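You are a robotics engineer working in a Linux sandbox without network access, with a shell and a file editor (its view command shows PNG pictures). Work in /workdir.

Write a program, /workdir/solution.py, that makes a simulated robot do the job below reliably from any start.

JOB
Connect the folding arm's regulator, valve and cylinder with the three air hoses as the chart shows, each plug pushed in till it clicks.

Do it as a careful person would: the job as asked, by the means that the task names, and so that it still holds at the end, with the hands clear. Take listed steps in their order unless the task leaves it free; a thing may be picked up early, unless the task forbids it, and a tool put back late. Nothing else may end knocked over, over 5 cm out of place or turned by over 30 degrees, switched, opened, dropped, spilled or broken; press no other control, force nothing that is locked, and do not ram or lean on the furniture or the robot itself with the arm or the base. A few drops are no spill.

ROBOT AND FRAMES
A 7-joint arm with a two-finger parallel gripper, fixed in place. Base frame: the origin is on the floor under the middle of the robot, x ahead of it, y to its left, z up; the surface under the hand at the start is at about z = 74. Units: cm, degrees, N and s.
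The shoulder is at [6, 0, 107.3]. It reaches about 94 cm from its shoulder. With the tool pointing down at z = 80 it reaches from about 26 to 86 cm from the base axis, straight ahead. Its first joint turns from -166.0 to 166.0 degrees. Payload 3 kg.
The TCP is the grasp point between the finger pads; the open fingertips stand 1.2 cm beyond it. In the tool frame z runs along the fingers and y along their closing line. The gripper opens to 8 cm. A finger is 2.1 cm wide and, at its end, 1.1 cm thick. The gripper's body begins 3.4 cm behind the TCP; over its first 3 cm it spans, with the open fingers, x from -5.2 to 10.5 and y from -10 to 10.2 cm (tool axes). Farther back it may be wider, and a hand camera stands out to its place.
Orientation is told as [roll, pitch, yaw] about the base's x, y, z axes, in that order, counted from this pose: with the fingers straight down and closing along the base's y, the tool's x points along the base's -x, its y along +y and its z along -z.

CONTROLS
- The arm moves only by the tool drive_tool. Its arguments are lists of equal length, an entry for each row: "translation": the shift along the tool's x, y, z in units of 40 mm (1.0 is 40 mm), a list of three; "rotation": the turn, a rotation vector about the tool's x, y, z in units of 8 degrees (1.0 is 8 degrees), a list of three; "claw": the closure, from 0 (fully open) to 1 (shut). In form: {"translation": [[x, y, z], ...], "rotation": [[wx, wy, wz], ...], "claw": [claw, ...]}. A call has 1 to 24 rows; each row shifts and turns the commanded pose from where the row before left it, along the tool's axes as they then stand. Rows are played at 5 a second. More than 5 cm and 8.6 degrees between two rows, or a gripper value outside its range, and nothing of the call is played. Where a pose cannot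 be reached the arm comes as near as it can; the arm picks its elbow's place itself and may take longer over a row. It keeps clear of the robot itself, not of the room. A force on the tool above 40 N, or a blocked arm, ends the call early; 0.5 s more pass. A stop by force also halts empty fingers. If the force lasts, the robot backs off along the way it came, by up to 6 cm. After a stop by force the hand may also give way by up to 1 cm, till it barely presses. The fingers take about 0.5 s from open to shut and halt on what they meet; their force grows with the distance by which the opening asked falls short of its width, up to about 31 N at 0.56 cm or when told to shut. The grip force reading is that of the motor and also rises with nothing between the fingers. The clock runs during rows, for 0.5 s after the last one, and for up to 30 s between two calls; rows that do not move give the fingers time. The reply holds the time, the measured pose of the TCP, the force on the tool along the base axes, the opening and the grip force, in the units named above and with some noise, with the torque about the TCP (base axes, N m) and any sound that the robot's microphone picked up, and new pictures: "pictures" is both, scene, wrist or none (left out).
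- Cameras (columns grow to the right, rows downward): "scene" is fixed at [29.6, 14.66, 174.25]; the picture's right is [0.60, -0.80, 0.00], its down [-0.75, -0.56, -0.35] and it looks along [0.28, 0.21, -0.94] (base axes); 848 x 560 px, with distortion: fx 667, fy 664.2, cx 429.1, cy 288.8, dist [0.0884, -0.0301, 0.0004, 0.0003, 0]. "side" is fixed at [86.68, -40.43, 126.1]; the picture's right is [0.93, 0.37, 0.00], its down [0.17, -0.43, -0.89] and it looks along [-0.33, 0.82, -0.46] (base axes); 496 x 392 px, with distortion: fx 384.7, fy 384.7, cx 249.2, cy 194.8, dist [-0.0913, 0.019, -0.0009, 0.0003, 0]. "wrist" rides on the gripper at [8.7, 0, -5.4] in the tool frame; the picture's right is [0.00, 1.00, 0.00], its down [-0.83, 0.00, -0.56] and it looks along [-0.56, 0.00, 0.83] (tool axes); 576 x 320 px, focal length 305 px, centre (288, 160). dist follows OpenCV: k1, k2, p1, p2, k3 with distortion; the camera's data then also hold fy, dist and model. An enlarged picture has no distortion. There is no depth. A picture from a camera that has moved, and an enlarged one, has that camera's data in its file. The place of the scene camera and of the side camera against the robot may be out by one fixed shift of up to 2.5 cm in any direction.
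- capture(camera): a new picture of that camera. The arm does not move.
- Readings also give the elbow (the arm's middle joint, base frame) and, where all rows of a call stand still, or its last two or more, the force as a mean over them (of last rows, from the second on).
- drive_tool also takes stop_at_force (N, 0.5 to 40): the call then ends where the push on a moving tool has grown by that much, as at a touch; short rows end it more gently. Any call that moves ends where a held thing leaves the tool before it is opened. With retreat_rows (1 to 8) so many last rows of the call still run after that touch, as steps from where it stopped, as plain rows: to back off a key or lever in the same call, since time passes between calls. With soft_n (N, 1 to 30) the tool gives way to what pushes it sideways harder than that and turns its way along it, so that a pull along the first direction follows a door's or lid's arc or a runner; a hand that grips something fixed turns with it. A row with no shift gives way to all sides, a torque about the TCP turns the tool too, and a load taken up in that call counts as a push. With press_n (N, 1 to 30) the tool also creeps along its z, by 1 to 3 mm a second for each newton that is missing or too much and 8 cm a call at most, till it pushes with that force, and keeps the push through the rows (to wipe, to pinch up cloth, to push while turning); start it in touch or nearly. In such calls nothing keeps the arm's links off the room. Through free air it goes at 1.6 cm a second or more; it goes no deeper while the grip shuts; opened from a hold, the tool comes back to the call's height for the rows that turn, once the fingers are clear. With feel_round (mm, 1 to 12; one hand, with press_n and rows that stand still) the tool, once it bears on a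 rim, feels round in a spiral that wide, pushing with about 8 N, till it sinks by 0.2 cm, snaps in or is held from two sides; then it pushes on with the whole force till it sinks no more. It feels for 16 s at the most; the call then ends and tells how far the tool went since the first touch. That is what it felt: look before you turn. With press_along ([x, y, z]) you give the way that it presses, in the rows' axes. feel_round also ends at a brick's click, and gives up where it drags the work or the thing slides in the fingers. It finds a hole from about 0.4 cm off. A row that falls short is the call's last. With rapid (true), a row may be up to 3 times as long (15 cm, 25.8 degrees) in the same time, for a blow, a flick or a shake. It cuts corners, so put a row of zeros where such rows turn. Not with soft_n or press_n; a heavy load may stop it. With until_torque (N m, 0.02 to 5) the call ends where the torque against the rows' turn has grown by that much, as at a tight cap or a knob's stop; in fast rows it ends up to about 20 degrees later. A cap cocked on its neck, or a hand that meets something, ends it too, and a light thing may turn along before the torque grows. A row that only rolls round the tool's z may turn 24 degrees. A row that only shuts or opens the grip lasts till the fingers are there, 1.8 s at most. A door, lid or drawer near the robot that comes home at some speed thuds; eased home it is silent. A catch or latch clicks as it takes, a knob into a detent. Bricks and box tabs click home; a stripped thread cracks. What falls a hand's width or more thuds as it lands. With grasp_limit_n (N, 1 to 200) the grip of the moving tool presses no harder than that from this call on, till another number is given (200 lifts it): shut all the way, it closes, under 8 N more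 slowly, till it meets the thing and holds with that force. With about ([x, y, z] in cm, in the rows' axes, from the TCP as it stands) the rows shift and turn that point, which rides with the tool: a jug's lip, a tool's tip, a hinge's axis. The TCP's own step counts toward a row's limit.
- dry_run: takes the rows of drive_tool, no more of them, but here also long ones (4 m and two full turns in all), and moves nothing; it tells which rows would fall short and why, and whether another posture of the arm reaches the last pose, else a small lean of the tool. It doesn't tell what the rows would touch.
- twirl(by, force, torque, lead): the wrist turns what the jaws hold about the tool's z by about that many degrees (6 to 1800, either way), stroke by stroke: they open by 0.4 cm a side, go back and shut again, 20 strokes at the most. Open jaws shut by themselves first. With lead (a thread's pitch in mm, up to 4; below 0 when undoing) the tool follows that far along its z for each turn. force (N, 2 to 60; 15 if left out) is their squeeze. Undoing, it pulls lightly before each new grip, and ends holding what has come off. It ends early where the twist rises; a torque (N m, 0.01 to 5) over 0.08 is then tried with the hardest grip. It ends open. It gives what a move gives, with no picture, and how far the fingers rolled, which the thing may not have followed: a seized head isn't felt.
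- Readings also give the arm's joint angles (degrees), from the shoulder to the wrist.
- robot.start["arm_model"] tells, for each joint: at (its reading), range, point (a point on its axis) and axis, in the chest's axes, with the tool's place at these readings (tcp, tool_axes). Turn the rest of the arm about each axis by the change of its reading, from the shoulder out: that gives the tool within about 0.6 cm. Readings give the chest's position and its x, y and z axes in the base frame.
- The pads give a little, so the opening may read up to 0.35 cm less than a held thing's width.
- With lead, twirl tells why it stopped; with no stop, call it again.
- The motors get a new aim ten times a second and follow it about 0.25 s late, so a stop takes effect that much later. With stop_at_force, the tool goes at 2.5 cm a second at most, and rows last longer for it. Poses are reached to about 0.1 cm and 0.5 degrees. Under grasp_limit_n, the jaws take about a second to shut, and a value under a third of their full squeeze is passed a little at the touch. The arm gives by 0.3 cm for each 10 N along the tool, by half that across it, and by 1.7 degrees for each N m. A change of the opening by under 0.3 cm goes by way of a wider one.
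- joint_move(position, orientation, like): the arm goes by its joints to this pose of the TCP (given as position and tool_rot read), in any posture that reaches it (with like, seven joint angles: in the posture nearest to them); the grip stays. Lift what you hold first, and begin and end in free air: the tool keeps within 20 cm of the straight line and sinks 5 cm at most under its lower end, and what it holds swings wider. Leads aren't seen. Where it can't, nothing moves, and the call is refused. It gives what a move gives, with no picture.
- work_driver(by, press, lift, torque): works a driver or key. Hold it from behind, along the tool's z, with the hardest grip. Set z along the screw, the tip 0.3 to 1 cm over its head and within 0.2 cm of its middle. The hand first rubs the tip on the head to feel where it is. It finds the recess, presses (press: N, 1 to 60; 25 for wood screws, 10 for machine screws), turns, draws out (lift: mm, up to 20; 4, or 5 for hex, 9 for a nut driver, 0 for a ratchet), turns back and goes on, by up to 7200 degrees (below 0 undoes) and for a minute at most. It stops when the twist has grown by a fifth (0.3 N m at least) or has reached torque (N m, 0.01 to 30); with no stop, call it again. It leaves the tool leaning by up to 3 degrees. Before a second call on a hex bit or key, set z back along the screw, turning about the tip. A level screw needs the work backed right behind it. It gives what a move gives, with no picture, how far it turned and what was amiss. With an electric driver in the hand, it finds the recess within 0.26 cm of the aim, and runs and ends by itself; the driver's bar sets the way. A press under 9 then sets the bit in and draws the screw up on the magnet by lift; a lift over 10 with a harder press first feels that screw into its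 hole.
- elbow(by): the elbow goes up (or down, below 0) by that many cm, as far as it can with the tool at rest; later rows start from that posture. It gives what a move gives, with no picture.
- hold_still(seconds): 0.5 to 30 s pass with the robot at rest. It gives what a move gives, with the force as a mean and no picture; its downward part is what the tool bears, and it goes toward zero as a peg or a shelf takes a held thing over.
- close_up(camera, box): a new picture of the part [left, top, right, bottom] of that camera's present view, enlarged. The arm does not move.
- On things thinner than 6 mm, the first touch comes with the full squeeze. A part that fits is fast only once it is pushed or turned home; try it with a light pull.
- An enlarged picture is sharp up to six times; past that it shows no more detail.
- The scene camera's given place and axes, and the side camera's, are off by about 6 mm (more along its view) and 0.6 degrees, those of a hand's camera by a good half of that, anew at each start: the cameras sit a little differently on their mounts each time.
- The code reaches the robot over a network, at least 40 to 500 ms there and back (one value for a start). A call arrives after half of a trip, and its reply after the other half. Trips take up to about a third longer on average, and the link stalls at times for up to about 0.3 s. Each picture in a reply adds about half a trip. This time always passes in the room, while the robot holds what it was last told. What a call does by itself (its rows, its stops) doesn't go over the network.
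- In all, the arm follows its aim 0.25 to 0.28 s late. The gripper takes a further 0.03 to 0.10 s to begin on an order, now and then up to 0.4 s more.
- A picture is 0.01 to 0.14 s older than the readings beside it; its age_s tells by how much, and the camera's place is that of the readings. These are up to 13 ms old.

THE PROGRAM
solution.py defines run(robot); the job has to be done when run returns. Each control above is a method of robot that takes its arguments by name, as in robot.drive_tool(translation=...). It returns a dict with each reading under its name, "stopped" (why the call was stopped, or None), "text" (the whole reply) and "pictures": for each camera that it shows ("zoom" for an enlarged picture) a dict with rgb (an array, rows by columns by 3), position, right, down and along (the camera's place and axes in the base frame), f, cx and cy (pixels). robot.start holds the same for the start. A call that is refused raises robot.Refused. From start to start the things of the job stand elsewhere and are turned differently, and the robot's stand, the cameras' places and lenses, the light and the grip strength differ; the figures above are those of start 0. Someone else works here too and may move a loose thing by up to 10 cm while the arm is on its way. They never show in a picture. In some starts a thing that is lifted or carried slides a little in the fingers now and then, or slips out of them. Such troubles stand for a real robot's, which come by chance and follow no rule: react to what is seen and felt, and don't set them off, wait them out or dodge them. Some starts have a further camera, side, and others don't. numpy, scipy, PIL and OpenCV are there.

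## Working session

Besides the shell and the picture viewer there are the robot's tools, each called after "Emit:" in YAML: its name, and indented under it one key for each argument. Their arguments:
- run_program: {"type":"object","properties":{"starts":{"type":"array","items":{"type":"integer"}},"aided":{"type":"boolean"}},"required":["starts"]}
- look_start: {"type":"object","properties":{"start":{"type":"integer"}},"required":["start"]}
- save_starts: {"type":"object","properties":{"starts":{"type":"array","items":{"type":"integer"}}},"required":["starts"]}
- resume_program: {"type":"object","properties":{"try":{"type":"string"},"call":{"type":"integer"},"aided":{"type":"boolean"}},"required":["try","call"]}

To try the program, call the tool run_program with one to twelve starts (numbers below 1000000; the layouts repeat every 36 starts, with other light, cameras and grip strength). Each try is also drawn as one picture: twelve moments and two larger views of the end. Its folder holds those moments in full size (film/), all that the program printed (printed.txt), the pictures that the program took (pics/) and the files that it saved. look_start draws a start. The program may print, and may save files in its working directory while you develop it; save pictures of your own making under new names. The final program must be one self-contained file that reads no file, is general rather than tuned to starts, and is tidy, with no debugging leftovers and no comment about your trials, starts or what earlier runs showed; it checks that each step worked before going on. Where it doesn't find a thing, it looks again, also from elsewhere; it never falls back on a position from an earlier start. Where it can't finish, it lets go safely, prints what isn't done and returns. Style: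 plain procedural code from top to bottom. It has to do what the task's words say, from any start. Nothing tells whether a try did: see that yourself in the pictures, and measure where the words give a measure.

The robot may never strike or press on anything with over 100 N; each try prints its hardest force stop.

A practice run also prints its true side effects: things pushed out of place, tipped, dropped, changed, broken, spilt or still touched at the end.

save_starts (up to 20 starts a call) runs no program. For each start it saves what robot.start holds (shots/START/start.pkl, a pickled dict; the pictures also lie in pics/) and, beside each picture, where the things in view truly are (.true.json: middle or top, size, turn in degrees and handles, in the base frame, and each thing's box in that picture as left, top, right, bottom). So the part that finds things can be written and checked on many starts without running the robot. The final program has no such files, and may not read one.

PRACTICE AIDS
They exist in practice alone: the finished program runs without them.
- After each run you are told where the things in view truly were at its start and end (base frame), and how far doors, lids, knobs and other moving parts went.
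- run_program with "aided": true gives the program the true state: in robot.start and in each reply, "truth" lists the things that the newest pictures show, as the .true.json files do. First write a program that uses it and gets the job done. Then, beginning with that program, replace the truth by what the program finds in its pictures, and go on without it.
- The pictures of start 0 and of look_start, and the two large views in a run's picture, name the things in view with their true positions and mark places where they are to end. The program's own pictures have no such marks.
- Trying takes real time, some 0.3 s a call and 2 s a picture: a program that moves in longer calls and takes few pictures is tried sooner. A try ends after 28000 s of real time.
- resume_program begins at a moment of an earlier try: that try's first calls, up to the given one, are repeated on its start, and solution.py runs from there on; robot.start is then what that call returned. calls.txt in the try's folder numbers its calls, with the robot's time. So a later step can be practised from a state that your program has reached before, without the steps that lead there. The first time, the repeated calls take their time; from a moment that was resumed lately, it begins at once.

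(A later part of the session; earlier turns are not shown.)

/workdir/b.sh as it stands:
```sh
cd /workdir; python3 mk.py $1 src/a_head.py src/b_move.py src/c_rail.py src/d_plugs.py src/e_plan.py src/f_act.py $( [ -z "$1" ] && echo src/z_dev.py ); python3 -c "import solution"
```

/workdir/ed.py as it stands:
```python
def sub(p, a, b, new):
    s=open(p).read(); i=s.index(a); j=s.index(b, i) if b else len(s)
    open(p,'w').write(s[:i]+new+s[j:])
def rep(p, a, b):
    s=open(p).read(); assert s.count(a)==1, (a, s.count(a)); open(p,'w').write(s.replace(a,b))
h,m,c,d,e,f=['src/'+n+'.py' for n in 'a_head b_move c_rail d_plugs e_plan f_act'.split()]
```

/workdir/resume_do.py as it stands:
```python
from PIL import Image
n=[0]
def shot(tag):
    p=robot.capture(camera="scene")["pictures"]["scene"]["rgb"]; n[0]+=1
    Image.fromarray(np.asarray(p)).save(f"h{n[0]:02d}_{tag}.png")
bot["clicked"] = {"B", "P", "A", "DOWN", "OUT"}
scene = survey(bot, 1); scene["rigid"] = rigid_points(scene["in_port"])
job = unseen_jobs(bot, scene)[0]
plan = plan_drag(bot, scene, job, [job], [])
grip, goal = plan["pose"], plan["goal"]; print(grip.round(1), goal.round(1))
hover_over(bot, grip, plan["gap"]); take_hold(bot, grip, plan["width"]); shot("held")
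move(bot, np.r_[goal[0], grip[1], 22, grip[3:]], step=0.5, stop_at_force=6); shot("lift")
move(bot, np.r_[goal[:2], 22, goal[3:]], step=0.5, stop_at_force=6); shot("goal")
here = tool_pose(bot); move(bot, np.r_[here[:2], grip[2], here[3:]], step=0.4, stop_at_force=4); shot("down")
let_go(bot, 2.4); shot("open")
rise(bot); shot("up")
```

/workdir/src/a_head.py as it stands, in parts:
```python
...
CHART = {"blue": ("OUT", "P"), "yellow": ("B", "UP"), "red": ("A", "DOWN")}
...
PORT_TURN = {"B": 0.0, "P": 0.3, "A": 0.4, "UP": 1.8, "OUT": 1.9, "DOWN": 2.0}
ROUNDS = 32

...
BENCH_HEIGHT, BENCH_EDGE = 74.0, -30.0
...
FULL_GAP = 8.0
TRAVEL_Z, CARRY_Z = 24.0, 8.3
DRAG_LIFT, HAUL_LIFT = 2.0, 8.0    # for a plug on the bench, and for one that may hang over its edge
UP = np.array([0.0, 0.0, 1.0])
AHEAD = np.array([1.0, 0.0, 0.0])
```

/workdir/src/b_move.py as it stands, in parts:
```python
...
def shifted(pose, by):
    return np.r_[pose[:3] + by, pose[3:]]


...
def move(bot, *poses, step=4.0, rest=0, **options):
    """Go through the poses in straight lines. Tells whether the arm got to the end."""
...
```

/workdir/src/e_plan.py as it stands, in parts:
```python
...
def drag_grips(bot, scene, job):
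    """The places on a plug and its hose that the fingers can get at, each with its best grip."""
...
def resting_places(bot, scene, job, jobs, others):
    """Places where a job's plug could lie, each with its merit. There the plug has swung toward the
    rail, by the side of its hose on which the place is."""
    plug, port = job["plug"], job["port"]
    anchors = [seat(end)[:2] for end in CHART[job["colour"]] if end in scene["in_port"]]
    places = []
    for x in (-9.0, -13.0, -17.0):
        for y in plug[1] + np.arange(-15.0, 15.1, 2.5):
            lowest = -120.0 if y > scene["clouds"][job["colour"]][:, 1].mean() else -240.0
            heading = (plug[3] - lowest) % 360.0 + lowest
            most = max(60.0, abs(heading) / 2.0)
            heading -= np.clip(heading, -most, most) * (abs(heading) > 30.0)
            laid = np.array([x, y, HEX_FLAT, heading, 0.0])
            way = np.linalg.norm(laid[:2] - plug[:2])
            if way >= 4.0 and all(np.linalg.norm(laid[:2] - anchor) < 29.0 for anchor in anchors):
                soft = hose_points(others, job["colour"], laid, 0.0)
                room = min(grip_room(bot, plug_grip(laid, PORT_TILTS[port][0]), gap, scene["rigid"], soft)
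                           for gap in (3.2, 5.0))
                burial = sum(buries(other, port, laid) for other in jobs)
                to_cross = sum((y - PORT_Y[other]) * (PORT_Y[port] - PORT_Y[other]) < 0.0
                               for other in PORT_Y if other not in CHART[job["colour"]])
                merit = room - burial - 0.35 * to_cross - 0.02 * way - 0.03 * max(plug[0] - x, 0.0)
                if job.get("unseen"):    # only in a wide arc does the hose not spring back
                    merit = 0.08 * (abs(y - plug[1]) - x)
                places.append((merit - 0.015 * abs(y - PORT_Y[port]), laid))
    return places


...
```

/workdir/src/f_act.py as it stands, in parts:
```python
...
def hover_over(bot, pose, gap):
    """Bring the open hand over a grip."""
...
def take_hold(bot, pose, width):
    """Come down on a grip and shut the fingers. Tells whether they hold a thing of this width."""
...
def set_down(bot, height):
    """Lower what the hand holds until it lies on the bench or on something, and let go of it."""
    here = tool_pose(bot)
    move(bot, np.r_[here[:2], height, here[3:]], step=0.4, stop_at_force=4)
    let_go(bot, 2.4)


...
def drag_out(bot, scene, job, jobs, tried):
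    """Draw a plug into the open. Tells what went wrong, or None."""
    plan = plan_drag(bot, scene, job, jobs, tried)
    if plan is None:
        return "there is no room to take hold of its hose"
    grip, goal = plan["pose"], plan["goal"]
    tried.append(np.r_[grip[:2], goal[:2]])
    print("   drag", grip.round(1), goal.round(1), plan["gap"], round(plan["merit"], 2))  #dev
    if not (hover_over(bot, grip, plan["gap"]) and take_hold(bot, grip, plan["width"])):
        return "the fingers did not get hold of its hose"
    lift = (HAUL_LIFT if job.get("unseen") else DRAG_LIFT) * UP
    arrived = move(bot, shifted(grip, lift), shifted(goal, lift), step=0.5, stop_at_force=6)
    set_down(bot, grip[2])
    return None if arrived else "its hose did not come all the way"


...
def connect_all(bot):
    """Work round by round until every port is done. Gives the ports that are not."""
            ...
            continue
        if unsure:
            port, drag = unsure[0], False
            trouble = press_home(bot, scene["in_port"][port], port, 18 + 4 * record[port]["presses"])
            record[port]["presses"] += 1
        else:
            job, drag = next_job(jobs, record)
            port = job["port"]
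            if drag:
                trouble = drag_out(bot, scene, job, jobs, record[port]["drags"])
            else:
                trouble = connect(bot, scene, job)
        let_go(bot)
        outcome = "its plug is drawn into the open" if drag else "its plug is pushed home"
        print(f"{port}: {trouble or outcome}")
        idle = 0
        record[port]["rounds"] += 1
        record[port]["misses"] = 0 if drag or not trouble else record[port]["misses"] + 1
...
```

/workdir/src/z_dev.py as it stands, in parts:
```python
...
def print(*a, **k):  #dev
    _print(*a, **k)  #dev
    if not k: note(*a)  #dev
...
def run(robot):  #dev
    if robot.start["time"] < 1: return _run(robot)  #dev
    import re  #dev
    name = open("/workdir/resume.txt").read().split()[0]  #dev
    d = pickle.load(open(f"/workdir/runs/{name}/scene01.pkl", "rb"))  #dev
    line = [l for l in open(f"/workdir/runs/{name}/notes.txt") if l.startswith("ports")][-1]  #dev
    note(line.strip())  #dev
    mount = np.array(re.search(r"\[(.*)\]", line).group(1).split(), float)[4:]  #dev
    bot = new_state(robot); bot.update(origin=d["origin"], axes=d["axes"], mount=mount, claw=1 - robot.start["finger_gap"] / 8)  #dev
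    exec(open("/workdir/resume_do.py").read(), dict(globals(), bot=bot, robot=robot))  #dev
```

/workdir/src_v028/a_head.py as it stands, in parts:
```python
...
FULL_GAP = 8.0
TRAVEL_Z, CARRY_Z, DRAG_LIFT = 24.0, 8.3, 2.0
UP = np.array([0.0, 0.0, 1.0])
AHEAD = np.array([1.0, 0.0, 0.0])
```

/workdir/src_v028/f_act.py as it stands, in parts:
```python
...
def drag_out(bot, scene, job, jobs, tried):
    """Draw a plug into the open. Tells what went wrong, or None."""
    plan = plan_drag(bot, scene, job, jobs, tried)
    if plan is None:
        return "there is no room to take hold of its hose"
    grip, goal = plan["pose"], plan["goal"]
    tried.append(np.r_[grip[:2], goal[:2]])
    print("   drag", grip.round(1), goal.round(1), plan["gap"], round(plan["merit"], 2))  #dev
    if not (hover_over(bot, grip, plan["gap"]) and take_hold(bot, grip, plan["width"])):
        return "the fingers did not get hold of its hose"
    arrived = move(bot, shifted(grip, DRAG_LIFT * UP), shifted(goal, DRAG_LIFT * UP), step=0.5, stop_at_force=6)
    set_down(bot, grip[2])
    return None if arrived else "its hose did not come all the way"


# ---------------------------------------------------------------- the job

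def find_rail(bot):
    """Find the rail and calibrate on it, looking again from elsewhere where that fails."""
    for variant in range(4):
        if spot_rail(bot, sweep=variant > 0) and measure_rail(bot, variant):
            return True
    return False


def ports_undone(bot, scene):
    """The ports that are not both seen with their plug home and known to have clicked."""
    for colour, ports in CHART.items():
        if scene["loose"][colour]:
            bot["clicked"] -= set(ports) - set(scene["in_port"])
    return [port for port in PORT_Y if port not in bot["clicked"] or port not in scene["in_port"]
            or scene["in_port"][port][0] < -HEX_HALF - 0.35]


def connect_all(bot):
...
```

View /workdir/v/a.png

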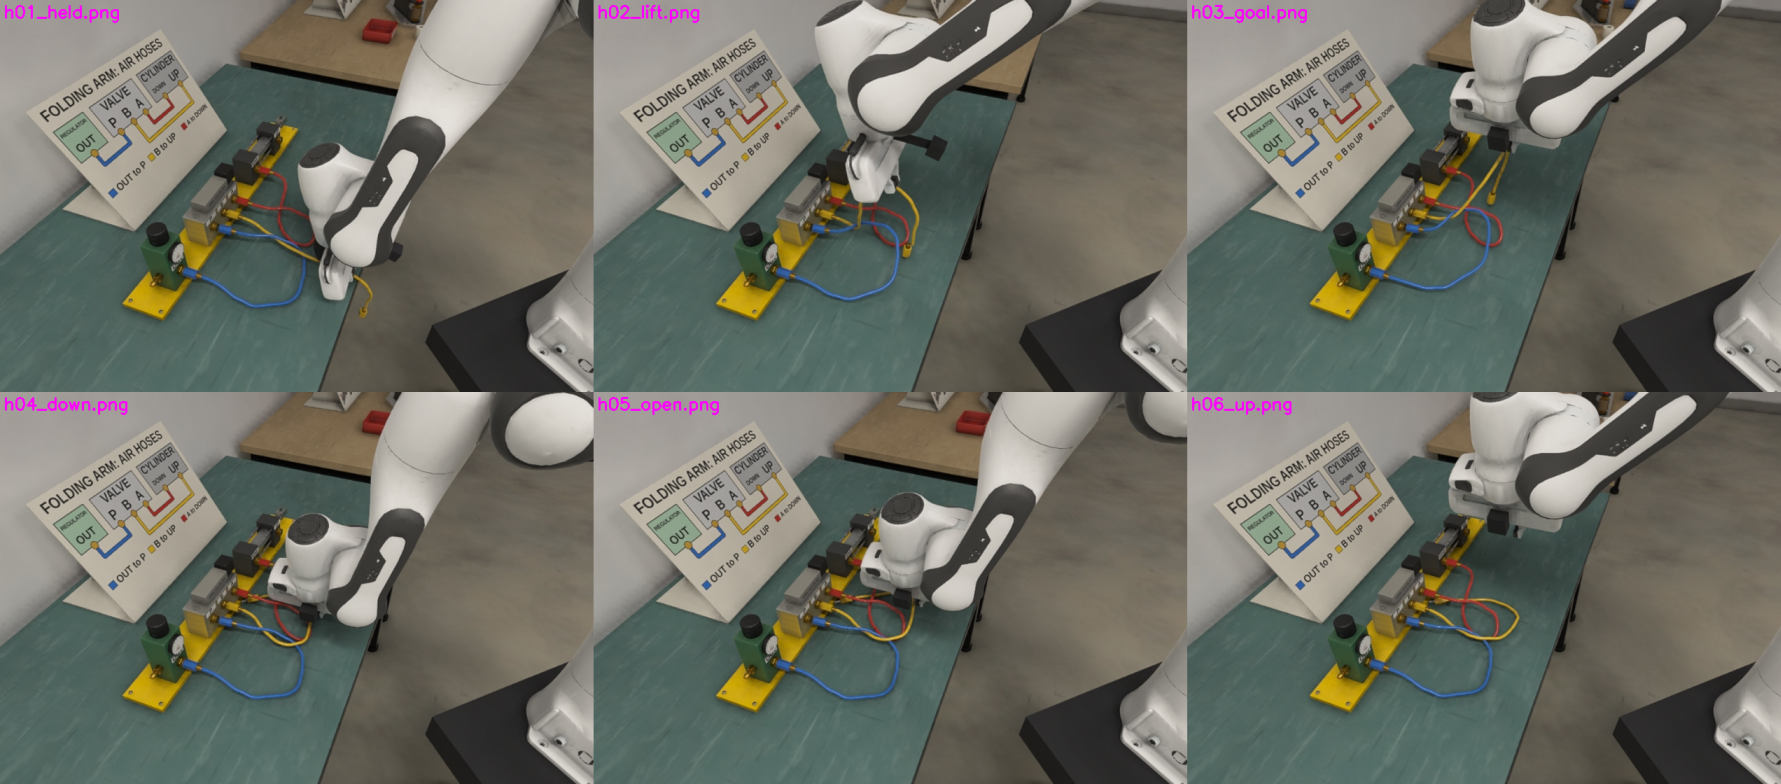

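```bash
cd /workdir; cat > _e.py <<'E'
from ed import *
rep(e,'''                if job.get("unseen"):    # only in a wide arc does the hose not spring back
                    merit = 0.08 * (abs(y - plug[1]) - x)
''','')
rep(e,'''            most = max(60.0, abs(heading) / 2.0)
            heading -= np.clip(heading, -most, most) * (abs(heading) > 30.0)
''','''            most = max(60.0, abs(heading) / 2.0)
            heading -= np.clip(heading, -most, most) * (abs(heading) > 30.0)
''')
rep(f,'''    lift = (HAUL_LIFT if job.get("unseen") else DRAG_LIFT) * UP
    arrived = move(bot, shifted(grip, lift), shifted(goal, lift), step=0.5, stop_at_force=6)
    set_down(bot, grip[2])
    return None if arrived else "its hose did not come all the way"
''','''    arrived = move(bot, shifted(grip, DRAG_LIFT * UP), shifted(goal, DRAG_LIFT * UP), step=0.5, stop_at_force=6)
    set_down(bot, grip[2])
    return None if arrived else "its hose did not come all the way"


def haul_up(bot, scene, job):
    """Bring back a plug that hangs over the bench's edge: lift its hose till the plug hangs free,
    swing it to its port's side and lay the hose down behind it. Tells what went wrong, or None."""
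    plans = [plan for plan in drag_grips(bot, scene, job) if plan["pose"][0] < BENCH_EDGE + 8.0]
    if not plans:
        return "there is no room to take hold of its hose"
    plan = max(plans, key=lambda plan: plan["merit"] - 0.1 * plan["pose"][0])
    grip = plan["pose"]
    print("   haul", grip.round(1))  #dev
    if not (hover_over(bot, grip, plan["gap"]) and take_hold(bot, grip, plan["width"])):
        return "the fingers did not get hold of its hose"
    side = 1.0 if job["port"] == CHART[job["colour"]][0] else -1.0
    swung = np.r_[grip[:3], -80.0 * side, grip[4:]]
    arrived = move(bot, shifted(grip, [9.0, 0.0, 20.0]), shifted(swung, [6.0, 15.0 * side, 18.0]),
                   step=0.5, stop_at_force=6)
    move(bot, shifted(swung, [5.0, 6.0 * side, 3.0]), step=0.5, stop_at_force=6)
    set_down(bot, grip[2])
    return None if arrived else "its hose did not come all the way"
''')
rep(f,'''            if drag:
                trouble = drag_out''','''            if job.get("unseen") and job["plug"][0] < BENCH_EDGE + 3.0:
                trouble = haul_up(bot, scene, job)
            elif drag:
                trouble = drag_out''')
rep(h,"TRAVEL_Z, CARRY_Z = 24.0, 8.3\nDRAG_LIFT, HAUL_LIFT = 2.0, 8.0    # for a plug on the bench, and for one that may hang over its edge\n","TRAVEL_Z, CARRY_Z, DRAG_LIFT = 24.0, 8.3, 2.0\n")
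rep(h,"ROUNDS = 32","ROUNDS = 40")
open('resume_do.py','w').write('''bot["clicked"] = {"B", "P", "A", "DOWN", "OUT"} if robot.start["time"] > 500 else {"B"}
print(connect_all(bot))
''')
E
python3 _e.py; sh b.sh
```

```text
(no output)
```

Emit:
resume_program:
  try: "031_start33"
  call: 236
  aided: true

```text
start 33: the program ran to its end; ended at 1025 s after 184 calls; force stops 0; side effects: none; picture: runs/039_start33/film.png
truly, at the start (base frame, cm): blue air hose middle [29.2, 43.1, 74.5]; blue hose plug middle [22.6, 56.7, 74.7], turned -15.0 degrees; blue hose plug middle [41.1, 53.1, 74.8], turned -11.0 degrees; red air hose middle [58.7, 6.9, 74.4]; red hose plug middle [58.8, 22.5, 74.7], turned -40.0 degrees; red hose plug middle [74.1, 9.6, 74.7], turned -40.0 degrees; yellow air hose middle [37.8, 36.8, 74.6]; yellow hose plug middle [47.9, 47.4, 74.7], turned -89.0 degrees; yellow hose plug middle [51.5, 27.7, 74.7], turned -88.0 degrees
truly, at the end (base frame, cm): blue air hose middle [40.5, 44.7, 76.9]; blue hose plug middle [40.9, 59.3, 79.2], turned -45.0 degrees; blue hose plug middle [49.5, 50.8, 79.2], turned -43.0 degrees; red air hose middle [50.5, 36.2, 76.9]; red hose plug middle [63.9, 36.4, 79.2], turned -46.0 degrees; red hose plug middle [55.8, 44.5, 79.2], turned -44.0 degrees; yellow air hose middle [54.9, 30.7, 78.2]; yellow hose plug middle [52.6, 47.7, 79.2], turned -45.0 degrees; yellow hose plug middle [73.1, 27.2, 79.2], turned -46.0 degrees; hose chart middle [82.5, 59.7, 87.3], turned -45.0 degrees
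P: its plug is pushed home
No plug to work on is in sight; looking from elsewhere.
No plug to work on is in sight; looking from elsewhere.
   haul [-25.7   3.    2.8   2.7 -15.    0. ]
UP: its hose did not come all the way
   drag [-11.2 -10.2   1.5  22.3   5.    0. ] [-17.2 -20.2   1.5  22.3   5.    0. ] 1.6 -0.15
UP: its plug is drawn into the open
UP: its plug is pushed home
OUT 0.01 P 0.01 B 0.09 A 0.0 DOWN 0.0 UP 0.0
B: its plug is pushed home
OUT 0.01 P 0.01 B 0.0 A 0.0 DOWN 0.0 UP 0.0
[]
```

Emit:
resume_program:
  try: "031_start33"
  call: 126
  aided: true

```text
start 33: the program ran to its end; ended at 948 s after 266 calls; force stops 0; side effects: none; picture: runs/040_start33/film.png
truly, at the start (base frame, cm): blue air hose middle [29.2, 43.1, 74.5]; blue hose plug middle [22.6, 56.7, 74.7], turned -15.0 degrees; blue hose plug middle [41.1, 53.1, 74.8], turned -11.0 degrees; red air hose middle [58.7, 6.9, 74.4]; red hose plug middle [58.8, 22.5, 74.7], turned -40.0 degrees; red hose plug middle [74.1, 9.6, 74.7], turned -40.0 degrees; yellow air hose middle [37.8, 36.8, 74.6]; yellow hose plug middle [47.9, 47.4, 74.7], turned -89.0 degrees; yellow hose plug middle [51.5, 27.7, 74.7], turned -88.0 degrees
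truly, at the end (base frame, cm): blue air hose middle [40.3, 44.9, 76.8]; blue hose plug middle [40.9, 59.3, 79.2], turned -45.0 degrees; blue hose plug middle [49.5, 50.8, 79.2], turned -43.0 degrees; red air hose middle [51.4, 31.7, 77.0]; red hose plug middle [55.8, 44.5, 79.2], turned -46.0 degrees; red hose plug middle [63.9, 36.3, 79.2], turned -45.0 degrees; yellow air hose middle [54.7, 30.9, 77.7]; yellow hose plug middle [52.6, 47.7, 79.2], turned -45.0 degrees; yellow hose plug middle [73.1, 27.2, 79.2], turned -46.0 degrees; hose chart middle [82.5, 59.7, 87.3], turned -45.0 degrees
P: its plug is pushed home
A: its plug is pushed home
OUT: its plug is pushed home
DOWN: its plug is pushed home
No plug to work on is in sight; looking from elsewhere.
No plug to work on is in sight; looking from elsewhere.
   haul [-25.8   3.3   3.2   0.8 -15.    0. ]
UP: its hose did not come all the way
   drag [-10.2  -0.4   3.5  68.    5.    0. ] [-13.9  -9.1   3.5   8.    5.    0. ] 1.6 -0.51
UP: its plug is drawn into the open
UP: its plug is pushed home
OUT 0.02 P 0.01 B 0.07 A 0.0 DOWN 0.0 UP 0.0
B: its plug is pushed home
OUT 0.02 P 0.01 B 0.0 A 0.0 DOWN 0.0 UP 0.0
[]
```

```bash
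cd /workdir; sh b.sh final; cp solution.py solution_v041.py; diff solution_v030.py solution.py; awk 'length>112' solution.py; grep -nE 'dev|note\(|open\(|pickle|truth' solution.py; python3 -m pyflakes solution.py 2>&1 | head; wc -l solution.py
```

```text
24c24
< ROUNDS = 32
---
> ROUNDS = 40
27c27
< BENCH_HEIGHT = 74.0
---
> BENCH_HEIGHT, BENCH_EDGE = 74.0, -30.0
50a51
> SKEW = 18.0    # so far the shutting fingers can turn a plug into line with them
61a63,64
>     [[-4.1, -7.0, -8.4], [-1.9, 7.0, -3.9]],
>     [[-4.8, -7.0, -8.4], [-2.8, 7.0, -4.7]],
67c70
< FINGER_ROW = 254    # below this row the fingers are in the hand camera's picture
---
> FINGER_ROW = 244    # below this row the fingers are in the hand camera's picture
428c431
<             if 20 < u < 556 and 20 < v < FINGER_ROW - 10 and sight[0] > 0.55 * np.linalg.norm(sight):
---
>             if 20 < u < 556 and 20 < v < FINGER_ROW and sight[0] > 0.55 * np.linalg.norm(sight):
485,486c488,489
<     """Add to a view, for each colour: where it shows, where it could be told at all, and how many
<     pixels deep each pixel lies within it."""
---
>     """Add to a view, for each colour: where it shows, where it could be told at all, how many
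>     pixels deep each pixel lies within it, and how far the view is free of the rail."""
490d492
<     off_rail = in_sight.copy()
491a494
>     reach = np.full_like(in_sight, 500.0)
493,494c496,500
<         enters, leaves = np.minimum(low / lines, high / lines), np.maximum(low / lines, high / lines)
<         off_rail[np.maximum(enters.max(axis=-1), 0.0) < leaves.min(axis=-1)] = 0.0
---
>         enters = np.maximum(np.minimum(low / lines, high / lines).max(axis=-1), 0.0)
>         leaves = np.maximum(low / lines, high / lines).min(axis=-1)
>         reach = np.where(enters < leaves, np.minimum(reach, enters), reach)
>     off_rail = in_sight * (reach == 500.0)
>     free = reach * (lines @ view["axes"][2])
503c509
<         view[colour] = np.dstack([own, told, inside[1::3, 1::3]]).astype(np.float32)
---
>         view[colour] = np.dstack([own, told, inside[1::3, 1::3], free]).astype(np.float32)
520c526,527
<                 own, told, inside = cv2.split(cv2.remap(view[colour], u, v, cv2.INTER_LINEAR))
---
>                 own, told, inside, free = cv2.split(cv2.remap(view[colour], u, v, cv2.INTER_LINEAR))
>                 told = told * (free > depth - 1.0)
557c564,565
<         own, told, _ = cv2.remap(view[colour], pixels, None, cv2.INTER_LINEAR).reshape(-1, 3).T
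---
>         own, told, _, free = cv2.remap(view[colour], pixels, None, cv2.INTER_LINEAR).reshape(-1, 4).T
>         told = told * np.maximum(free > depth - 3.0, own > 0.5)
736,738c744,746
< def plug_grip(plug, tilt):
<     """The pose for holding a plug with the hand at this tilt against it."""
<     return grip_pose(plug, tilt + plug[4], GRIP_BACK)
---
> def plug_grip(plug, tilt, skew=0.0):
>     """The pose for holding a plug with the hand at this tilt and skew against it."""
>     return grip_pose(plug + [0.0, 0.0, 0.0, skew, 0.0], tilt + plug[4], GRIP_BACK)
742c750
<     """The best tilt and opening to take a plug with for this port, and the room that they leave."""
---
>     """The best tilt, skew and opening to take a plug with for this port, and the room that they leave."""
745,748c753,756
<         for gap in (3.2, 2.4):
<             room = grip_room(bot, plug_grip(plug, tilt), gap, rigid, soft)
<             merit = room + (room > 0.0) - 0.1 * rank + 0.3 * gap
<             styles.append((merit, {"tilt": tilt, "gap": gap, "room": room}))
---
>         for skew, gap in ((0.0, 3.2), (0.0, 2.4), (SKEW, 3.2), (-SKEW, 3.2)):
>             room = grip_room(bot, plug_grip(plug, tilt, skew), gap, rigid, soft) - 0.2 * bool(skew)
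>             merit = room + (room > 0.0) - 0.1 * rank + 0.3 * gap - 0.6 * bool(skew)
>             styles.append((merit, {"tilt": tilt, "skew": skew, "gap": gap, "room": room}))
779,780c787,788
<         if len(plugs) == 1:
<             ports = sorted(ports, key=lambda port: abs(PORT_Y[port] - plugs[0][1]))
---
>         if len(plugs) == 1 and plugs[0][1] < scene["clouds"][colour][:, 1].mean():
>             ports.reverse()
782a791,792
>             if abs(wrapped(plug[3])) > 120.0:    # turned round in the hand, it could curl its hose
>                 style["room"] = 0.0
811a822
>         at_edge = 1.0 - ramp(job["plug"][0] - BENCH_EDGE, 1.5, 3.0)
813c824
<                 + 0.7 * max(record[job["port"]]["rounds"] - 2, 0))
---
>                 + 0.7 * max(record[job["port"]]["rounds"] - 2, 0) - 3.0 * at_edge)
871c882,883
<     """Places where a job's plug could lie, each with its merit."""
---
>     """Places where a job's plug could lie, each with its merit. There the plug has swung toward the
>     rail, by the side of its hose on which the place is."""
873,874d884
<     heading = wrapped(plug[3])
<     heading -= np.clip(heading, -60.0, 60.0) * (abs(heading) > 30.0)
878a889,892
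>             lowest = -120.0 if y > scene["clouds"][job["colour"]][:, 1].mean() else -240.0
>             heading = (plug[3] - lowest) % 360.0 + lowest
>             most = max(60.0, abs(heading) / 2.0)
>             heading -= np.clip(heading, -most, most) * (abs(heading) > 30.0)
888,889c902,903
<                 merit = room - burial - 0.35 * to_cross - 0.02 * way - 0.015 * abs(y - PORT_Y[port])
<                 places.append((merit, laid))
---
>                 merit = room - burial - 0.35 * to_cross - 0.02 * way - 0.03 * max(plug[0] - x, 0.0)
>                 places.append((merit - 0.015 * abs(y - PORT_Y[port]), laid))
904c918
<             swing = laid[3] - wrapped(plug[3])
---
>             swing = (laid[3] - plug[3] + 180.0) % 360.0 - 180.0
909,910c923,925
<             again = sum(np.exp(-np.linalg.norm(np.r_[pose[:2], goal[:2]] - earlier) / 5.0) for earlier in tried)
<             cost = 0.05 * distance + 0.12 * lost + 1.5 * again
---
>             again = sum(1.5 * np.exp(-np.linalg.norm(np.r_[pose[:2], goal[:2]] - earlier) / 5.0)
>                         + 0.7 * (np.linalg.norm(pose[:2] - earlier[:2]) < 1.0) for earlier in tried)
>             cost = 0.05 * distance + 0.12 * lost + again
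1003c1018
<     if not hover_over(bot, plug_grip(plug, job["tilt"]), job["gap"]):
---
>     if not hover_over(bot, plug_grip(plug, job["tilt"], job["skew"]), job["gap"]):
1010c1025
<     grip = plug_grip(plug, job["tilt"])
---
>     grip = plug_grip(plug, job["tilt"], job["skew"])
1058a1074,1092
> def haul_up(bot, scene, job):
>     """Bring back a plug that hangs over the bench's edge: lift its hose till the plug hangs free,
>     swing it to its port's side and lay the hose down behind it. Tells what went wrong, or None."""
>     plans = [plan for plan in drag_grips(bot, scene, job) if plan["pose"][0] < BENCH_EDGE + 8.0]
>     if not plans:
>         return "there is no room to take hold of its hose"
>     plan = max(plans, key=lambda plan: plan["merit"] - 0.1 * plan["pose"][0])
>     grip = plan["pose"]
>     if not (hover_over(bot, grip, plan["gap"]) and take_hold(bot, grip, plan["width"])):
>         return "the fingers did not get hold of its hose"
>     side = 1.0 if job["port"] == CHART[job["colour"]][0] else -1.0
>     swung = np.r_[grip[:3], -80.0 * side, grip[4:]]
>     arrived = move(bot, shifted(grip, [9.0, 0.0, 20.0]), shifted(swung, [6.0, 15.0 * side, 18.0]),
>                    step=0.5, stop_at_force=6)
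>     move(bot, shifted(swung, [5.0, 6.0 * side, 3.0]), step=0.5, stop_at_force=6)
>     set_down(bot, grip[2])
>     return None if arrived else "its hose did not come all the way"
> 
> 
1101c1135,1137
<             if drag:
---
>             if job.get("unseen") and job["plug"][0] < BENCH_EDGE + 3.0:
>                 trouble = haul_up(bot, scene, job)
>             elif drag:
python3.13: No module named pyflakes
1176 solution.py
```

Emit:
run_program:
  starts: [3600,3601,3602,3603,3604,3605,3606,3607,3608,3609,3610,3611]

```text
start 3600: the program ran to its end; ended at 534 s after 196 calls; force stops 0; side effects: none; picture: runs/041_start3600/film.png
truly, at the start (base frame, cm): blue air hose middle [25.8, 45.5, 74.3]; blue hose plug middle [30.0, 60.5, 74.7], turned -55.0 degrees; blue hose plug middle [41.3, 44.0, 74.7], turned -55.0 degrees; red air hose middle [69.5, 11.5, 74.4]; red hose plug middle [74.5, 26.2, 74.7], turned -59.0 degrees; red hose plug middle [84.9, 9.1, 74.7], turned -59.0 degrees; yellow air hose middle [52.8, 25.6, 74.4]; yellow hose plug middle [51.1, 41.1, 74.7], turned -34.0 degrees; yellow hose plug middle [67.7, 30.0, 74.7], turned -34.0 degrees
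truly, at the end (base frame, cm): blue air hose middle [43.7, 46.5, 76.7]; blue hose plug middle [48.0, 59.3, 79.2], turned -45.0 degrees; blue hose plug middle [56.5, 50.8, 79.2], turned -45.0 degrees; red air hose middle [58.3, 31.9, 76.8]; red hose plug middle [62.9, 44.5, 79.2], turned -45.0 degrees; red hose plug middle [71.0, 36.3, 79.2], turned -45.0 degrees; yellow air hose middle [62.6, 30.1, 76.9]; yellow hose plug middle [59.7, 47.6, 79.2], turned -45.0 degrees; yellow hose plug middle [80.2, 27.1, 79.2], turned -45.0 degrees; hose chart middle [88.6, 56.8, 87.3], turned -52.0 degrees
B: its plug is pushed home
A: its plug is pushed home
P: its plug is pushed home
UP: its plug is pushed home
OUT: its plug is pushed home
DOWN: its plug is pushed home
All six plugs have clicked and sit in their ports.

start 3601: the program ran to its end; ended at 615 s after 249 calls; force stops 0; side effects: none; picture: runs/041_start3601/film.png
truly, at the start (base frame, cm): blue air hose middle [31.1, 30.2, 74.6]; blue hose plug middle [37.4, 44.3, 74.7], turned -64.0 degrees; blue hose plug middle [46.3, 26.8, 74.8], turned -64.0 degrees; red air hose middle [59.0, -1.2, 74.3]; red hose plug middle [61.3, 14.2, 74.7], turned -49.0 degrees; red hose plug middle [74.6, -0.8, 74.7], turned -49.0 degrees; yellow air hose middle [43.1, 23.8, 74.4]; yellow hose plug middle [46.9, 39.3, 74.7], turned -52.0 degrees; yellow hose plug middle [58.4, 22.9, 74.7], turned -54.0 degrees
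truly, at the end (base frame, cm): blue air hose middle [43.7, 34.0, 77.3]; blue hose plug middle [44.5, 48.7, 79.2], turned -45.0 degrees; blue hose plug middle [53.0, 40.1, 79.2], turned -43.0 degrees; red air hose middle [55.0, 21.0, 76.7]; red hose plug middle [59.3, 33.9, 79.2], turned -45.0 degrees; red hose plug middle [67.5, 25.7, 79.2], turned -45.0 degrees; yellow air hose middle [58.4, 20.6, 77.0]; yellow hose plug middle [56.1, 37.1, 79.2], turned -45.0 degrees; yellow hose plug middle [76.6, 16.6, 79.2], turned -46.0 degrees; hose chart middle [80.4, 43.9, 87.3], turned -46.0 degrees
B: its hose did not come all the way
P: its plug is pushed home
B: the plug slipped out of the fingers
B: its plug is pushed home
A: its plug is pushed home
UP: its plug is pushed home
OUT: its plug is pushed home
DOWN: its plug is pushed home
All six plugs have clicked and sit in their ports.

start 3602: the program ran to its end; ended at 573 s after 220 calls; force stops 0; side effects: none; picture: runs/041_start3602/film.png
truly, at the start (base frame, cm): blue air hose middle [33.0, 36.0, 74.3]; blue hose plug middle [33.5, 51.6, 74.7], turned -42.0 degrees; blue hose plug middle [48.4, 38.3, 74.7], turned -42.0 degrees; red air hose middle [75.3, 2.4, 74.4]; red hose plug middle [75.3, 18.0, 74.7], turned -40.0 degrees; red hose plug middle [90.7, 5.2, 74.7], turned -40.0 degrees; yellow air hose middle [62.1, 20.4, 74.4]; yellow hose plug middle [59.2, 35.8, 74.7], turned -29.0 degrees; yellow hose plug middle [76.6, 26.0, 74.7], turned -29.0 degrees
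truly, at the end (base frame, cm): blue air hose middle [47.3, 42.9, 76.7]; blue hose plug middle [51.6, 55.8, 79.2], turned -45.0 degrees; blue hose plug middle [60.0, 47.3, 79.2], turned -45.0 degrees; red air hose middle [61.9, 28.4, 76.8]; red hose plug middle [66.4, 40.9, 79.2], turned -45.0 degrees; red hose plug middle [74.5, 32.8, 79.2], turned -45.0 degrees; yellow air hose middle [66.1, 26.6, 76.9]; yellow hose plug middle [63.2, 44.1, 79.2], turned -45.0 degrees; yellow hose plug middle [83.7, 23.6, 79.2], turned -45.0 degrees; hose chart middle [98.7, 47.7, 87.3], turned -40.0 degrees
B: its plug is pushed home
A: its plug is pushed home
P: its plug is pushed home
UP: its plug is pushed home
DOWN: its plug is pushed home
No plug to work on is in sight; looking from elsewhere.
OUT: its plug is pushed home
All six plugs have clicked and sit in their ports.

start 3603: the program ran to its end; ended at 554 s after 221 calls; force stops 0; side effects: none; picture: runs/041_start3603/film.png
truly, at the start (base frame, cm): blue air hose middle [32.7, 29.0, 74.6]; blue hose plug middle [29.9, 43.3, 74.7], turned -34.0 degrees; blue hose plug middle [47.5, 35.3, 74.7], turned -30.0 degrees; red air hose middle [57.3, 8.6, 74.4]; red hose plug middle [66.2, 21.4, 74.7], turned -75.0 degrees; red hose plug middle [71.5, 2.1, 74.7], turned -75.0 degrees; yellow air hose middle [37.1, 23.7, 74.4]; yellow hose plug middle [43.4, 38.1, 74.7], turned -63.0 degrees; yellow hose plug middle [51.8, 20.8, 74.7], turned -60.0 degrees
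truly, at the end (base frame, cm): blue air hose middle [36.6, 39.5, 76.7]; blue hose plug middle [40.9, 52.2, 79.1], turned -45.0 degrees; blue hose plug middle [49.4, 43.8, 79.2], turned -45.0 degrees; red air hose middle [51.2, 24.9, 76.8]; red hose plug middle [55.8, 37.4, 79.2], turned -45.0 degrees; red hose plug middle [63.9, 29.3, 79.2], turned -45.0 degrees; yellow air hose middle [55.5, 23.1, 77.0]; yellow hose plug middle [52.6, 40.6, 79.2], turned -45.0 degrees; yellow hose plug middle [73.1, 20.1, 79.2], turned -45.0 degrees; hose chart middle [79.0, 48.5, 87.3], turned -41.0 degrees
P: its plug is drawn into the open
B: its plug is pushed home
P: its plug is pushed home
A: its plug is pushed home
UP: its plug is pushed home
OUT: its plug is pushed home
DOWN: its plug is pushed home
All six plugs have clicked and sit in their ports.

start 3604: the program ran to its end; ended at 528 s after 212 calls; force stops 0; side effects: none; picture: runs/041_start3604/film.png
truly, at the start (base frame, cm): blue air hose middle [23.6, 50.3, 74.4]; blue hose plug middle [29.3, 64.8, 74.7], turned -61.0 degrees; blue hose plug middle [38.9, 47.3, 74.7], turned -61.0 degrees; red air hose middle [42.4, 14.4, 73.7]; red hose plug middle [50.1, 27.9, 74.7], turned -69.0 degrees; red hose plug middle [57.0, 9.1, 74.8], turned -70.0 degrees; yellow air hose middle [48.9, 23.4, 74.5]; yellow hose plug middle [44.3, 38.4, 74.7], turned -22.0 degrees; yellow hose plug middle [62.7, 30.6, 74.7], turned -23.0 degrees
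truly, at the end (base frame, cm): blue air hose middle [36.7, 46.5, 76.7]; blue hose plug middle [40.9, 59.3, 79.2], turned -45.0 degrees; blue hose plug middle [49.4, 50.8, 79.2], turned -45.0 degrees; red air hose middle [51.2, 32.0, 76.6]; red hose plug middle [55.8, 44.5, 79.2], turned -45.0 degrees; red hose plug middle [63.9, 36.3, 79.2], turned -45.0 degrees; yellow air hose middle [55.5, 30.0, 77.3]; yellow hose plug middle [52.6, 47.6, 79.2], turned -45.0 degrees; yellow hose plug middle [73.1, 27.1, 79.2], turned -46.0 degrees; hose chart middle [84.7, 53.1, 87.3], turned -42.0 degrees
B: its plug is pushed home
P: its plug is pushed home
A: its plug is pushed home
UP: its plug is pushed home
OUT: its plug is pushed home
DOWN: its plug is pushed home
All six plugs have clicked and sit in their ports.

start 3605: the program ran to its end; ended at 496 s after 205 calls; force stops 0; side effects: none; picture: runs/041_start3605/film.png
truly, at the start (base frame, cm): blue air hose middle [26.6, 57.5, 74.4]; blue hose plug middle [34.1, 71.2, 74.7], turned -68.0 degrees; blue hose plug middle [41.5, 52.6, 74.7], turned -68.0 degrees; red air hose middle [68.3, 3.4, 74.4]; red hose plug middle [61.6, 17.4, 74.7], turned -14.0 degrees; red hose plug middle [81.0, 12.5, 74.7], turned -14.0 degrees; yellow air hose middle [45.4, 25.6, 74.4]; yellow hose plug middle [43.5, 41.1, 74.7], turned -33.0 degrees; yellow hose plug middle [60.3, 30.2, 74.7], turned -33.0 degrees
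truly, at the end (base frame, cm): blue air hose middle [40.3, 42.8, 76.7]; blue hose plug middle [44.5, 55.8, 79.1], turned -45.0 degrees; blue hose plug middle [53.0, 47.3, 79.2], turned -46.0 degrees; red air hose middle [54.6, 28.5, 76.8]; red hose plug middle [59.3, 40.9, 79.2], turned -45.0 degrees; red hose plug middle [67.4, 32.8, 79.1], turned -45.0 degrees; yellow air hose middle [59.1, 26.5, 76.9]; yellow hose plug middle [56.2, 44.1, 79.2], turned -45.0 degrees; yellow hose plug middle [76.6, 23.6, 79.1], turned -46.0 degrees; hose chart middle [82.3, 52.9, 87.3], turned -43.0 degrees
B: its plug is pushed home
P: its plug is pushed home
A: its plug is pushed home
UP: its plug is pushed home
OUT: its plug is pushed home
DOWN: its plug is pushed home
All six plugs have clicked and sit in their ports.

start 3606: the program ran to its end; ended at 479 s after 196 calls; force stops 0; side effects: none; picture: runs/041_start3606/film.png
truly, at the start (base frame, cm): blue air hose middle [27.6, 43.3, 74.3]; blue hose plug middle [31.5, 58.5, 74.7], turned -54.0 degrees; blue hose plug middle [43.2, 42.2, 74.7], turned -54.0 degrees; red air hose middle [57.0, 12.7, 74.5]; red hose plug middle [60.2, 28.1, 74.8], turned -50.0 degrees; red hose plug middle [72.4, 12.5, 74.7], turned -51.0 degrees; yellow air hose middle [51.8, 26.2, 74.4]; yellow hose plug middle [54.4, 41.6, 74.7], turned -50.0 degrees; yellow hose plug middle [67.4, 26.4, 74.7], turned -50.0 degrees
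truly, at the end (base frame, cm): blue air hose middle [43.8, 46.5, 76.7]; blue hose plug middle [48.0, 59.3, 79.2], turned -45.0 degrees; blue hose plug middle [56.5, 50.8, 79.2], turned -44.0 degrees; red air hose middle [58.3, 31.9, 76.8]; red hose plug middle [62.9, 44.5, 79.2], turned -45.0 degrees; red hose plug middle [71.0, 36.3, 79.2], turned -45.0 degrees; yellow air hose middle [62.6, 30.1, 77.0]; yellow hose plug middle [59.7, 47.6, 79.2], turned -45.0 degrees; yellow hose plug middle [80.2, 27.2, 79.2], turned -45.0 degrees; hose chart middle [85.1, 58.8, 87.3], turned -53.0 degrees
B: its plug is pushed home
P: its plug is pushed home
A: its plug is pushed home
UP: its plug is pushed home
OUT: its plug is pushed home
DOWN: its plug is pushed home
All six plugs have clicked and sit in their ports.

start 3607: the program ran to its end; ended at 595 s after 233 calls; force stops 0; side effects: none; picture: runs/041_start3607/film.png
truly, at the start (base frame, cm): blue air hose middle [27.3, 46.3, 74.4]; blue hose plug middle [25.0, 61.7, 74.7], turned -31.0 degrees; blue hose plug middle [42.0, 51.3, 74.7], turned -31.0 degrees; red air hose middle [73.8, 12.9, 74.4]; red hose plug middle [72.9, 28.4, 74.7], turned -37.0 degrees; red hose plug middle [89.0, 16.5, 74.7], turned -37.0 degrees; yellow air hose middle [47.1, 33.4, 74.4]; yellow hose plug middle [54.6, 47.2, 74.7], turned -68.0 degrees; yellow hose plug middle [62.0, 28.6, 74.7], turned -68.0 degrees
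truly, at the end (base frame, cm): blue air hose middle [40.2, 50.1, 76.7]; blue hose plug middle [44.5, 62.9, 79.2], turned -45.0 degrees; blue hose plug middle [53.0, 54.4, 79.2], turned -45.0 degrees; red air hose middle [54.8, 35.4, 76.8]; red hose plug middle [59.3, 48.0, 79.2], turned -45.0 degrees; red hose plug middle [67.5, 39.9, 79.2], turned -45.0 degrees; yellow air hose middle [59.1, 33.6, 76.9]; yellow hose plug middle [56.2, 51.2, 79.2], turned -44.0 degrees; yellow hose plug middle [76.6, 30.7, 79.2], turned -46.0 degrees; hose chart middle [85.5, 54.1, 87.3], turned -47.0 degrees
B: its plug is pushed home
A: its plug is pushed home
P: its plug is pushed home
UP: its plug is pushed home
OUT: its plug is pushed home
DOWN: its plug is drawn into the open
DOWN: its plug is pushed home
All six plugs have clicked and sit in their ports.

start 3608: the program ran to its end; ended at 580 s after 213 calls; force stops 0; side effects: none; picture: runs/041_start3608/film.png
truly, at the start (base frame, cm): blue air hose middle [28.7, 29.5, 74.0]; blue hose plug middle [29.1, 44.8, 74.8], turned -41.0 degrees; blue hose plug middle [42.9, 33.2, 74.9], turned -32.0 degrees; red air hose middle [70.8, 2.4, 74.4]; red hose plug middle [63.9, 16.4, 74.7], turned -14.0 degrees; red hose plug middle [83.4, 11.7, 74.7], turned -14.0 degrees; yellow air hose middle [35.7, 36.5, 74.4]; yellow hose plug middle [45.2, 48.8, 74.7], turned -78.0 degrees; yellow hose plug middle [49.6, 29.2, 74.7], turned -79.0 degrees
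truly, at the end (base frame, cm): blue air hose middle [43.7, 41.0, 77.8]; blue hose plug middle [44.5, 55.8, 79.2], turned -45.0 degrees; blue hose plug middle [53.0, 47.2, 79.2], turned -43.0 degrees; red air hose middle [54.6, 28.6, 76.7]; red hose plug middle [59.3, 40.9, 79.2], turned -45.0 degrees; red hose plug middle [67.5, 32.8, 79.2], turned -45.0 degrees; yellow air hose middle [58.3, 27.5, 77.3]; yellow hose plug middle [56.1, 44.1, 79.2], turned -45.0 degrees; yellow hose plug middle [76.6, 23.6, 79.1], turned -47.0 degrees; hose chart middle [79.9, 55.8, 87.3], turned -38.0 degrees
P: its plug is pushed home
B: its plug is pushed home
A: its plug is pushed home
UP: its plug is pushed home
OUT: its plug is pushed home
DOWN: its plug is pushed home
All six plugs have clicked and sit in their ports.

start 3609: the program ran to its end; ended at 516 s after 208 calls; force stops 0; side effects: none; picture: runs/041_start3609/film.png
truly, at the start (base frame, cm): blue air hose middle [23.4, 52.1, 74.4]; blue hose plug middle [30.3, 66.1, 74.7], turned -66.0 degrees; blue hose plug middle [38.5, 47.8, 74.7], turned -66.0 degrees; red air hose middle [56.1, 1.9, 74.0]; red hose plug middle [60.2, 16.9, 74.8], turned -55.0 degrees; red hose plug middle [71.6, 0.6, 74.8], turned -55.0 degrees; yellow air hose middle [50.3, 20.3, 74.4]; yellow hose plug middle [41.8, 33.4, 74.7], turned -7.0 degrees; yellow hose plug middle [61.7, 31.1, 74.7], turned -7.0 degrees
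truly, at the end (base frame, cm): blue air hose middle [40.2, 43.0, 76.7]; blue hose plug middle [44.5, 55.8, 79.2], turned -45.0 degrees; blue hose plug middle [53.0, 47.3, 79.2], turned -45.0 degrees; red air hose middle [54.8, 28.3, 76.8]; red hose plug middle [59.3, 40.9, 79.2], turned -45.0 degrees; red hose plug middle [67.5, 32.8, 79.2], turned -45.0 degrees; yellow air hose middle [59.1, 26.5, 77.0]; yellow hose plug middle [56.1, 44.1, 79.2], turned -45.0 degrees; yellow hose plug middle [76.6, 23.6, 79.2], turned -45.0 degrees; hose chart middle [91.0, 43.5, 87.3], turned -52.0 degrees
B: its plug is pushed home
P: its plug is pushed home
A: its plug is pushed home
UP: its plug is pushed home
OUT: its plug is pushed home
DOWN: its plug is pushed home
All six plugs have clicked and sit in their ports.

start 3610: the program ran to its end; ended at 526 s after 210 calls; force stops 0; side effects: none; picture: runs/041_start3610/film.png
truly, at the start (base frame, cm): blue air hose middle [33.5, 48.7, 74.4]; blue hose plug middle [43.9, 60.3, 74.7], turned -81.0 degrees; blue hose plug middle [46.9, 40.5, 74.7], turned -81.0 degrees; red air hose middle [76.1, -3.4, 74.4]; red hose plug middle [74.4, 12.1, 74.7], turned -34.0 degrees; red hose plug middle [91.1, 1.0, 74.7], turned -34.0 degrees; yellow air hose middle [53.7, 15.8, 74.4]; yellow hose plug middle [47.3, 30.0, 74.7], turned -16.0 degrees; yellow hose plug middle [66.5, 24.6, 74.7], turned -16.0 degrees
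truly, at the end (base frame, cm): blue air hose middle [47.3, 35.8, 76.7]; blue hose plug middle [51.5, 48.7, 79.2], turned -45.0 degrees; blue hose plug middle [60.0, 40.2, 79.2], turned -45.0 degrees; red air hose middle [61.9, 21.3, 76.8]; red hose plug middle [66.4, 33.9, 79.2], turned -45.0 degrees; red hose plug middle [74.5, 25.7, 79.2], turned -45.0 degrees; yellow air hose middle [66.0, 19.6, 76.8]; yellow hose plug middle [63.2, 37.0, 79.2], turned -45.0 degrees; yellow hose plug middle [83.7, 16.5, 79.1], turned -45.0 degrees; hose chart middle [96.8, 39.5, 87.3], turned -34.0 degrees
B: its plug is pushed home
A: its plug is pushed home
P: its plug is pushed home
UP: its plug is pushed home
OUT: its plug is pushed home
DOWN: its plug is pushed home
All six plugs have clicked and sit in their ports.

start 3611: the program ran to its end; ended at 511 s after 206 calls; force stops 0; side effects: none; picture: runs/041_start3611/film.png
truly, at the start (base frame, cm): blue air hose middle [23.5, 52.5, 74.4]; blue hose plug middle [33.0, 64.9, 74.7], turned -77.0 degrees; blue hose plug middle [37.4, 45.4, 74.7], turned -77.0 degrees; red air hose middle [64.8, 7.4, 74.4]; red hose plug middle [67.5, 22.7, 74.7], turned -50.0 degrees; red hose plug middle [80.4, 7.4, 74.7], turned -50.0 degrees; yellow air hose middle [44.6, 37.5, 74.4]; yellow hose plug middle [49.9, 52.2, 74.7], turned -60.0 degrees; yellow hose plug middle [60.0, 34.9, 74.7], turned -60.0 degrees
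truly, at the end (base frame, cm): blue air hose middle [43.7, 46.5, 76.7]; blue hose plug middle [48.0, 59.3, 79.2], turned -45.0 degrees; blue hose plug middle [56.5, 50.8, 79.2], turned -45.0 degrees; red air hose middle [58.3, 31.9, 76.8]; red hose plug middle [62.9, 44.5, 79.2], turned -45.0 degrees; red hose plug middle [71.0, 36.3, 79.2], turned -45.0 degrees; yellow air hose middle [62.6, 30.1, 77.0]; yellow hose plug middle [59.7, 47.6, 79.2], turned -45.0 degrees; yellow hose plug middle [80.2, 27.1, 79.2], turned -45.0 degrees; hose chart middle [94.8, 51.5, 87.3], turned -43.0 degrees
B: its plug is pushed home
P: its plug is pushed home
A: its plug is pushed home
UP: its plug is pushed home
OUT: its plug is pushed home
DOWN: its plug is pushed home
All six plugs have clicked and sit in their ports.
```

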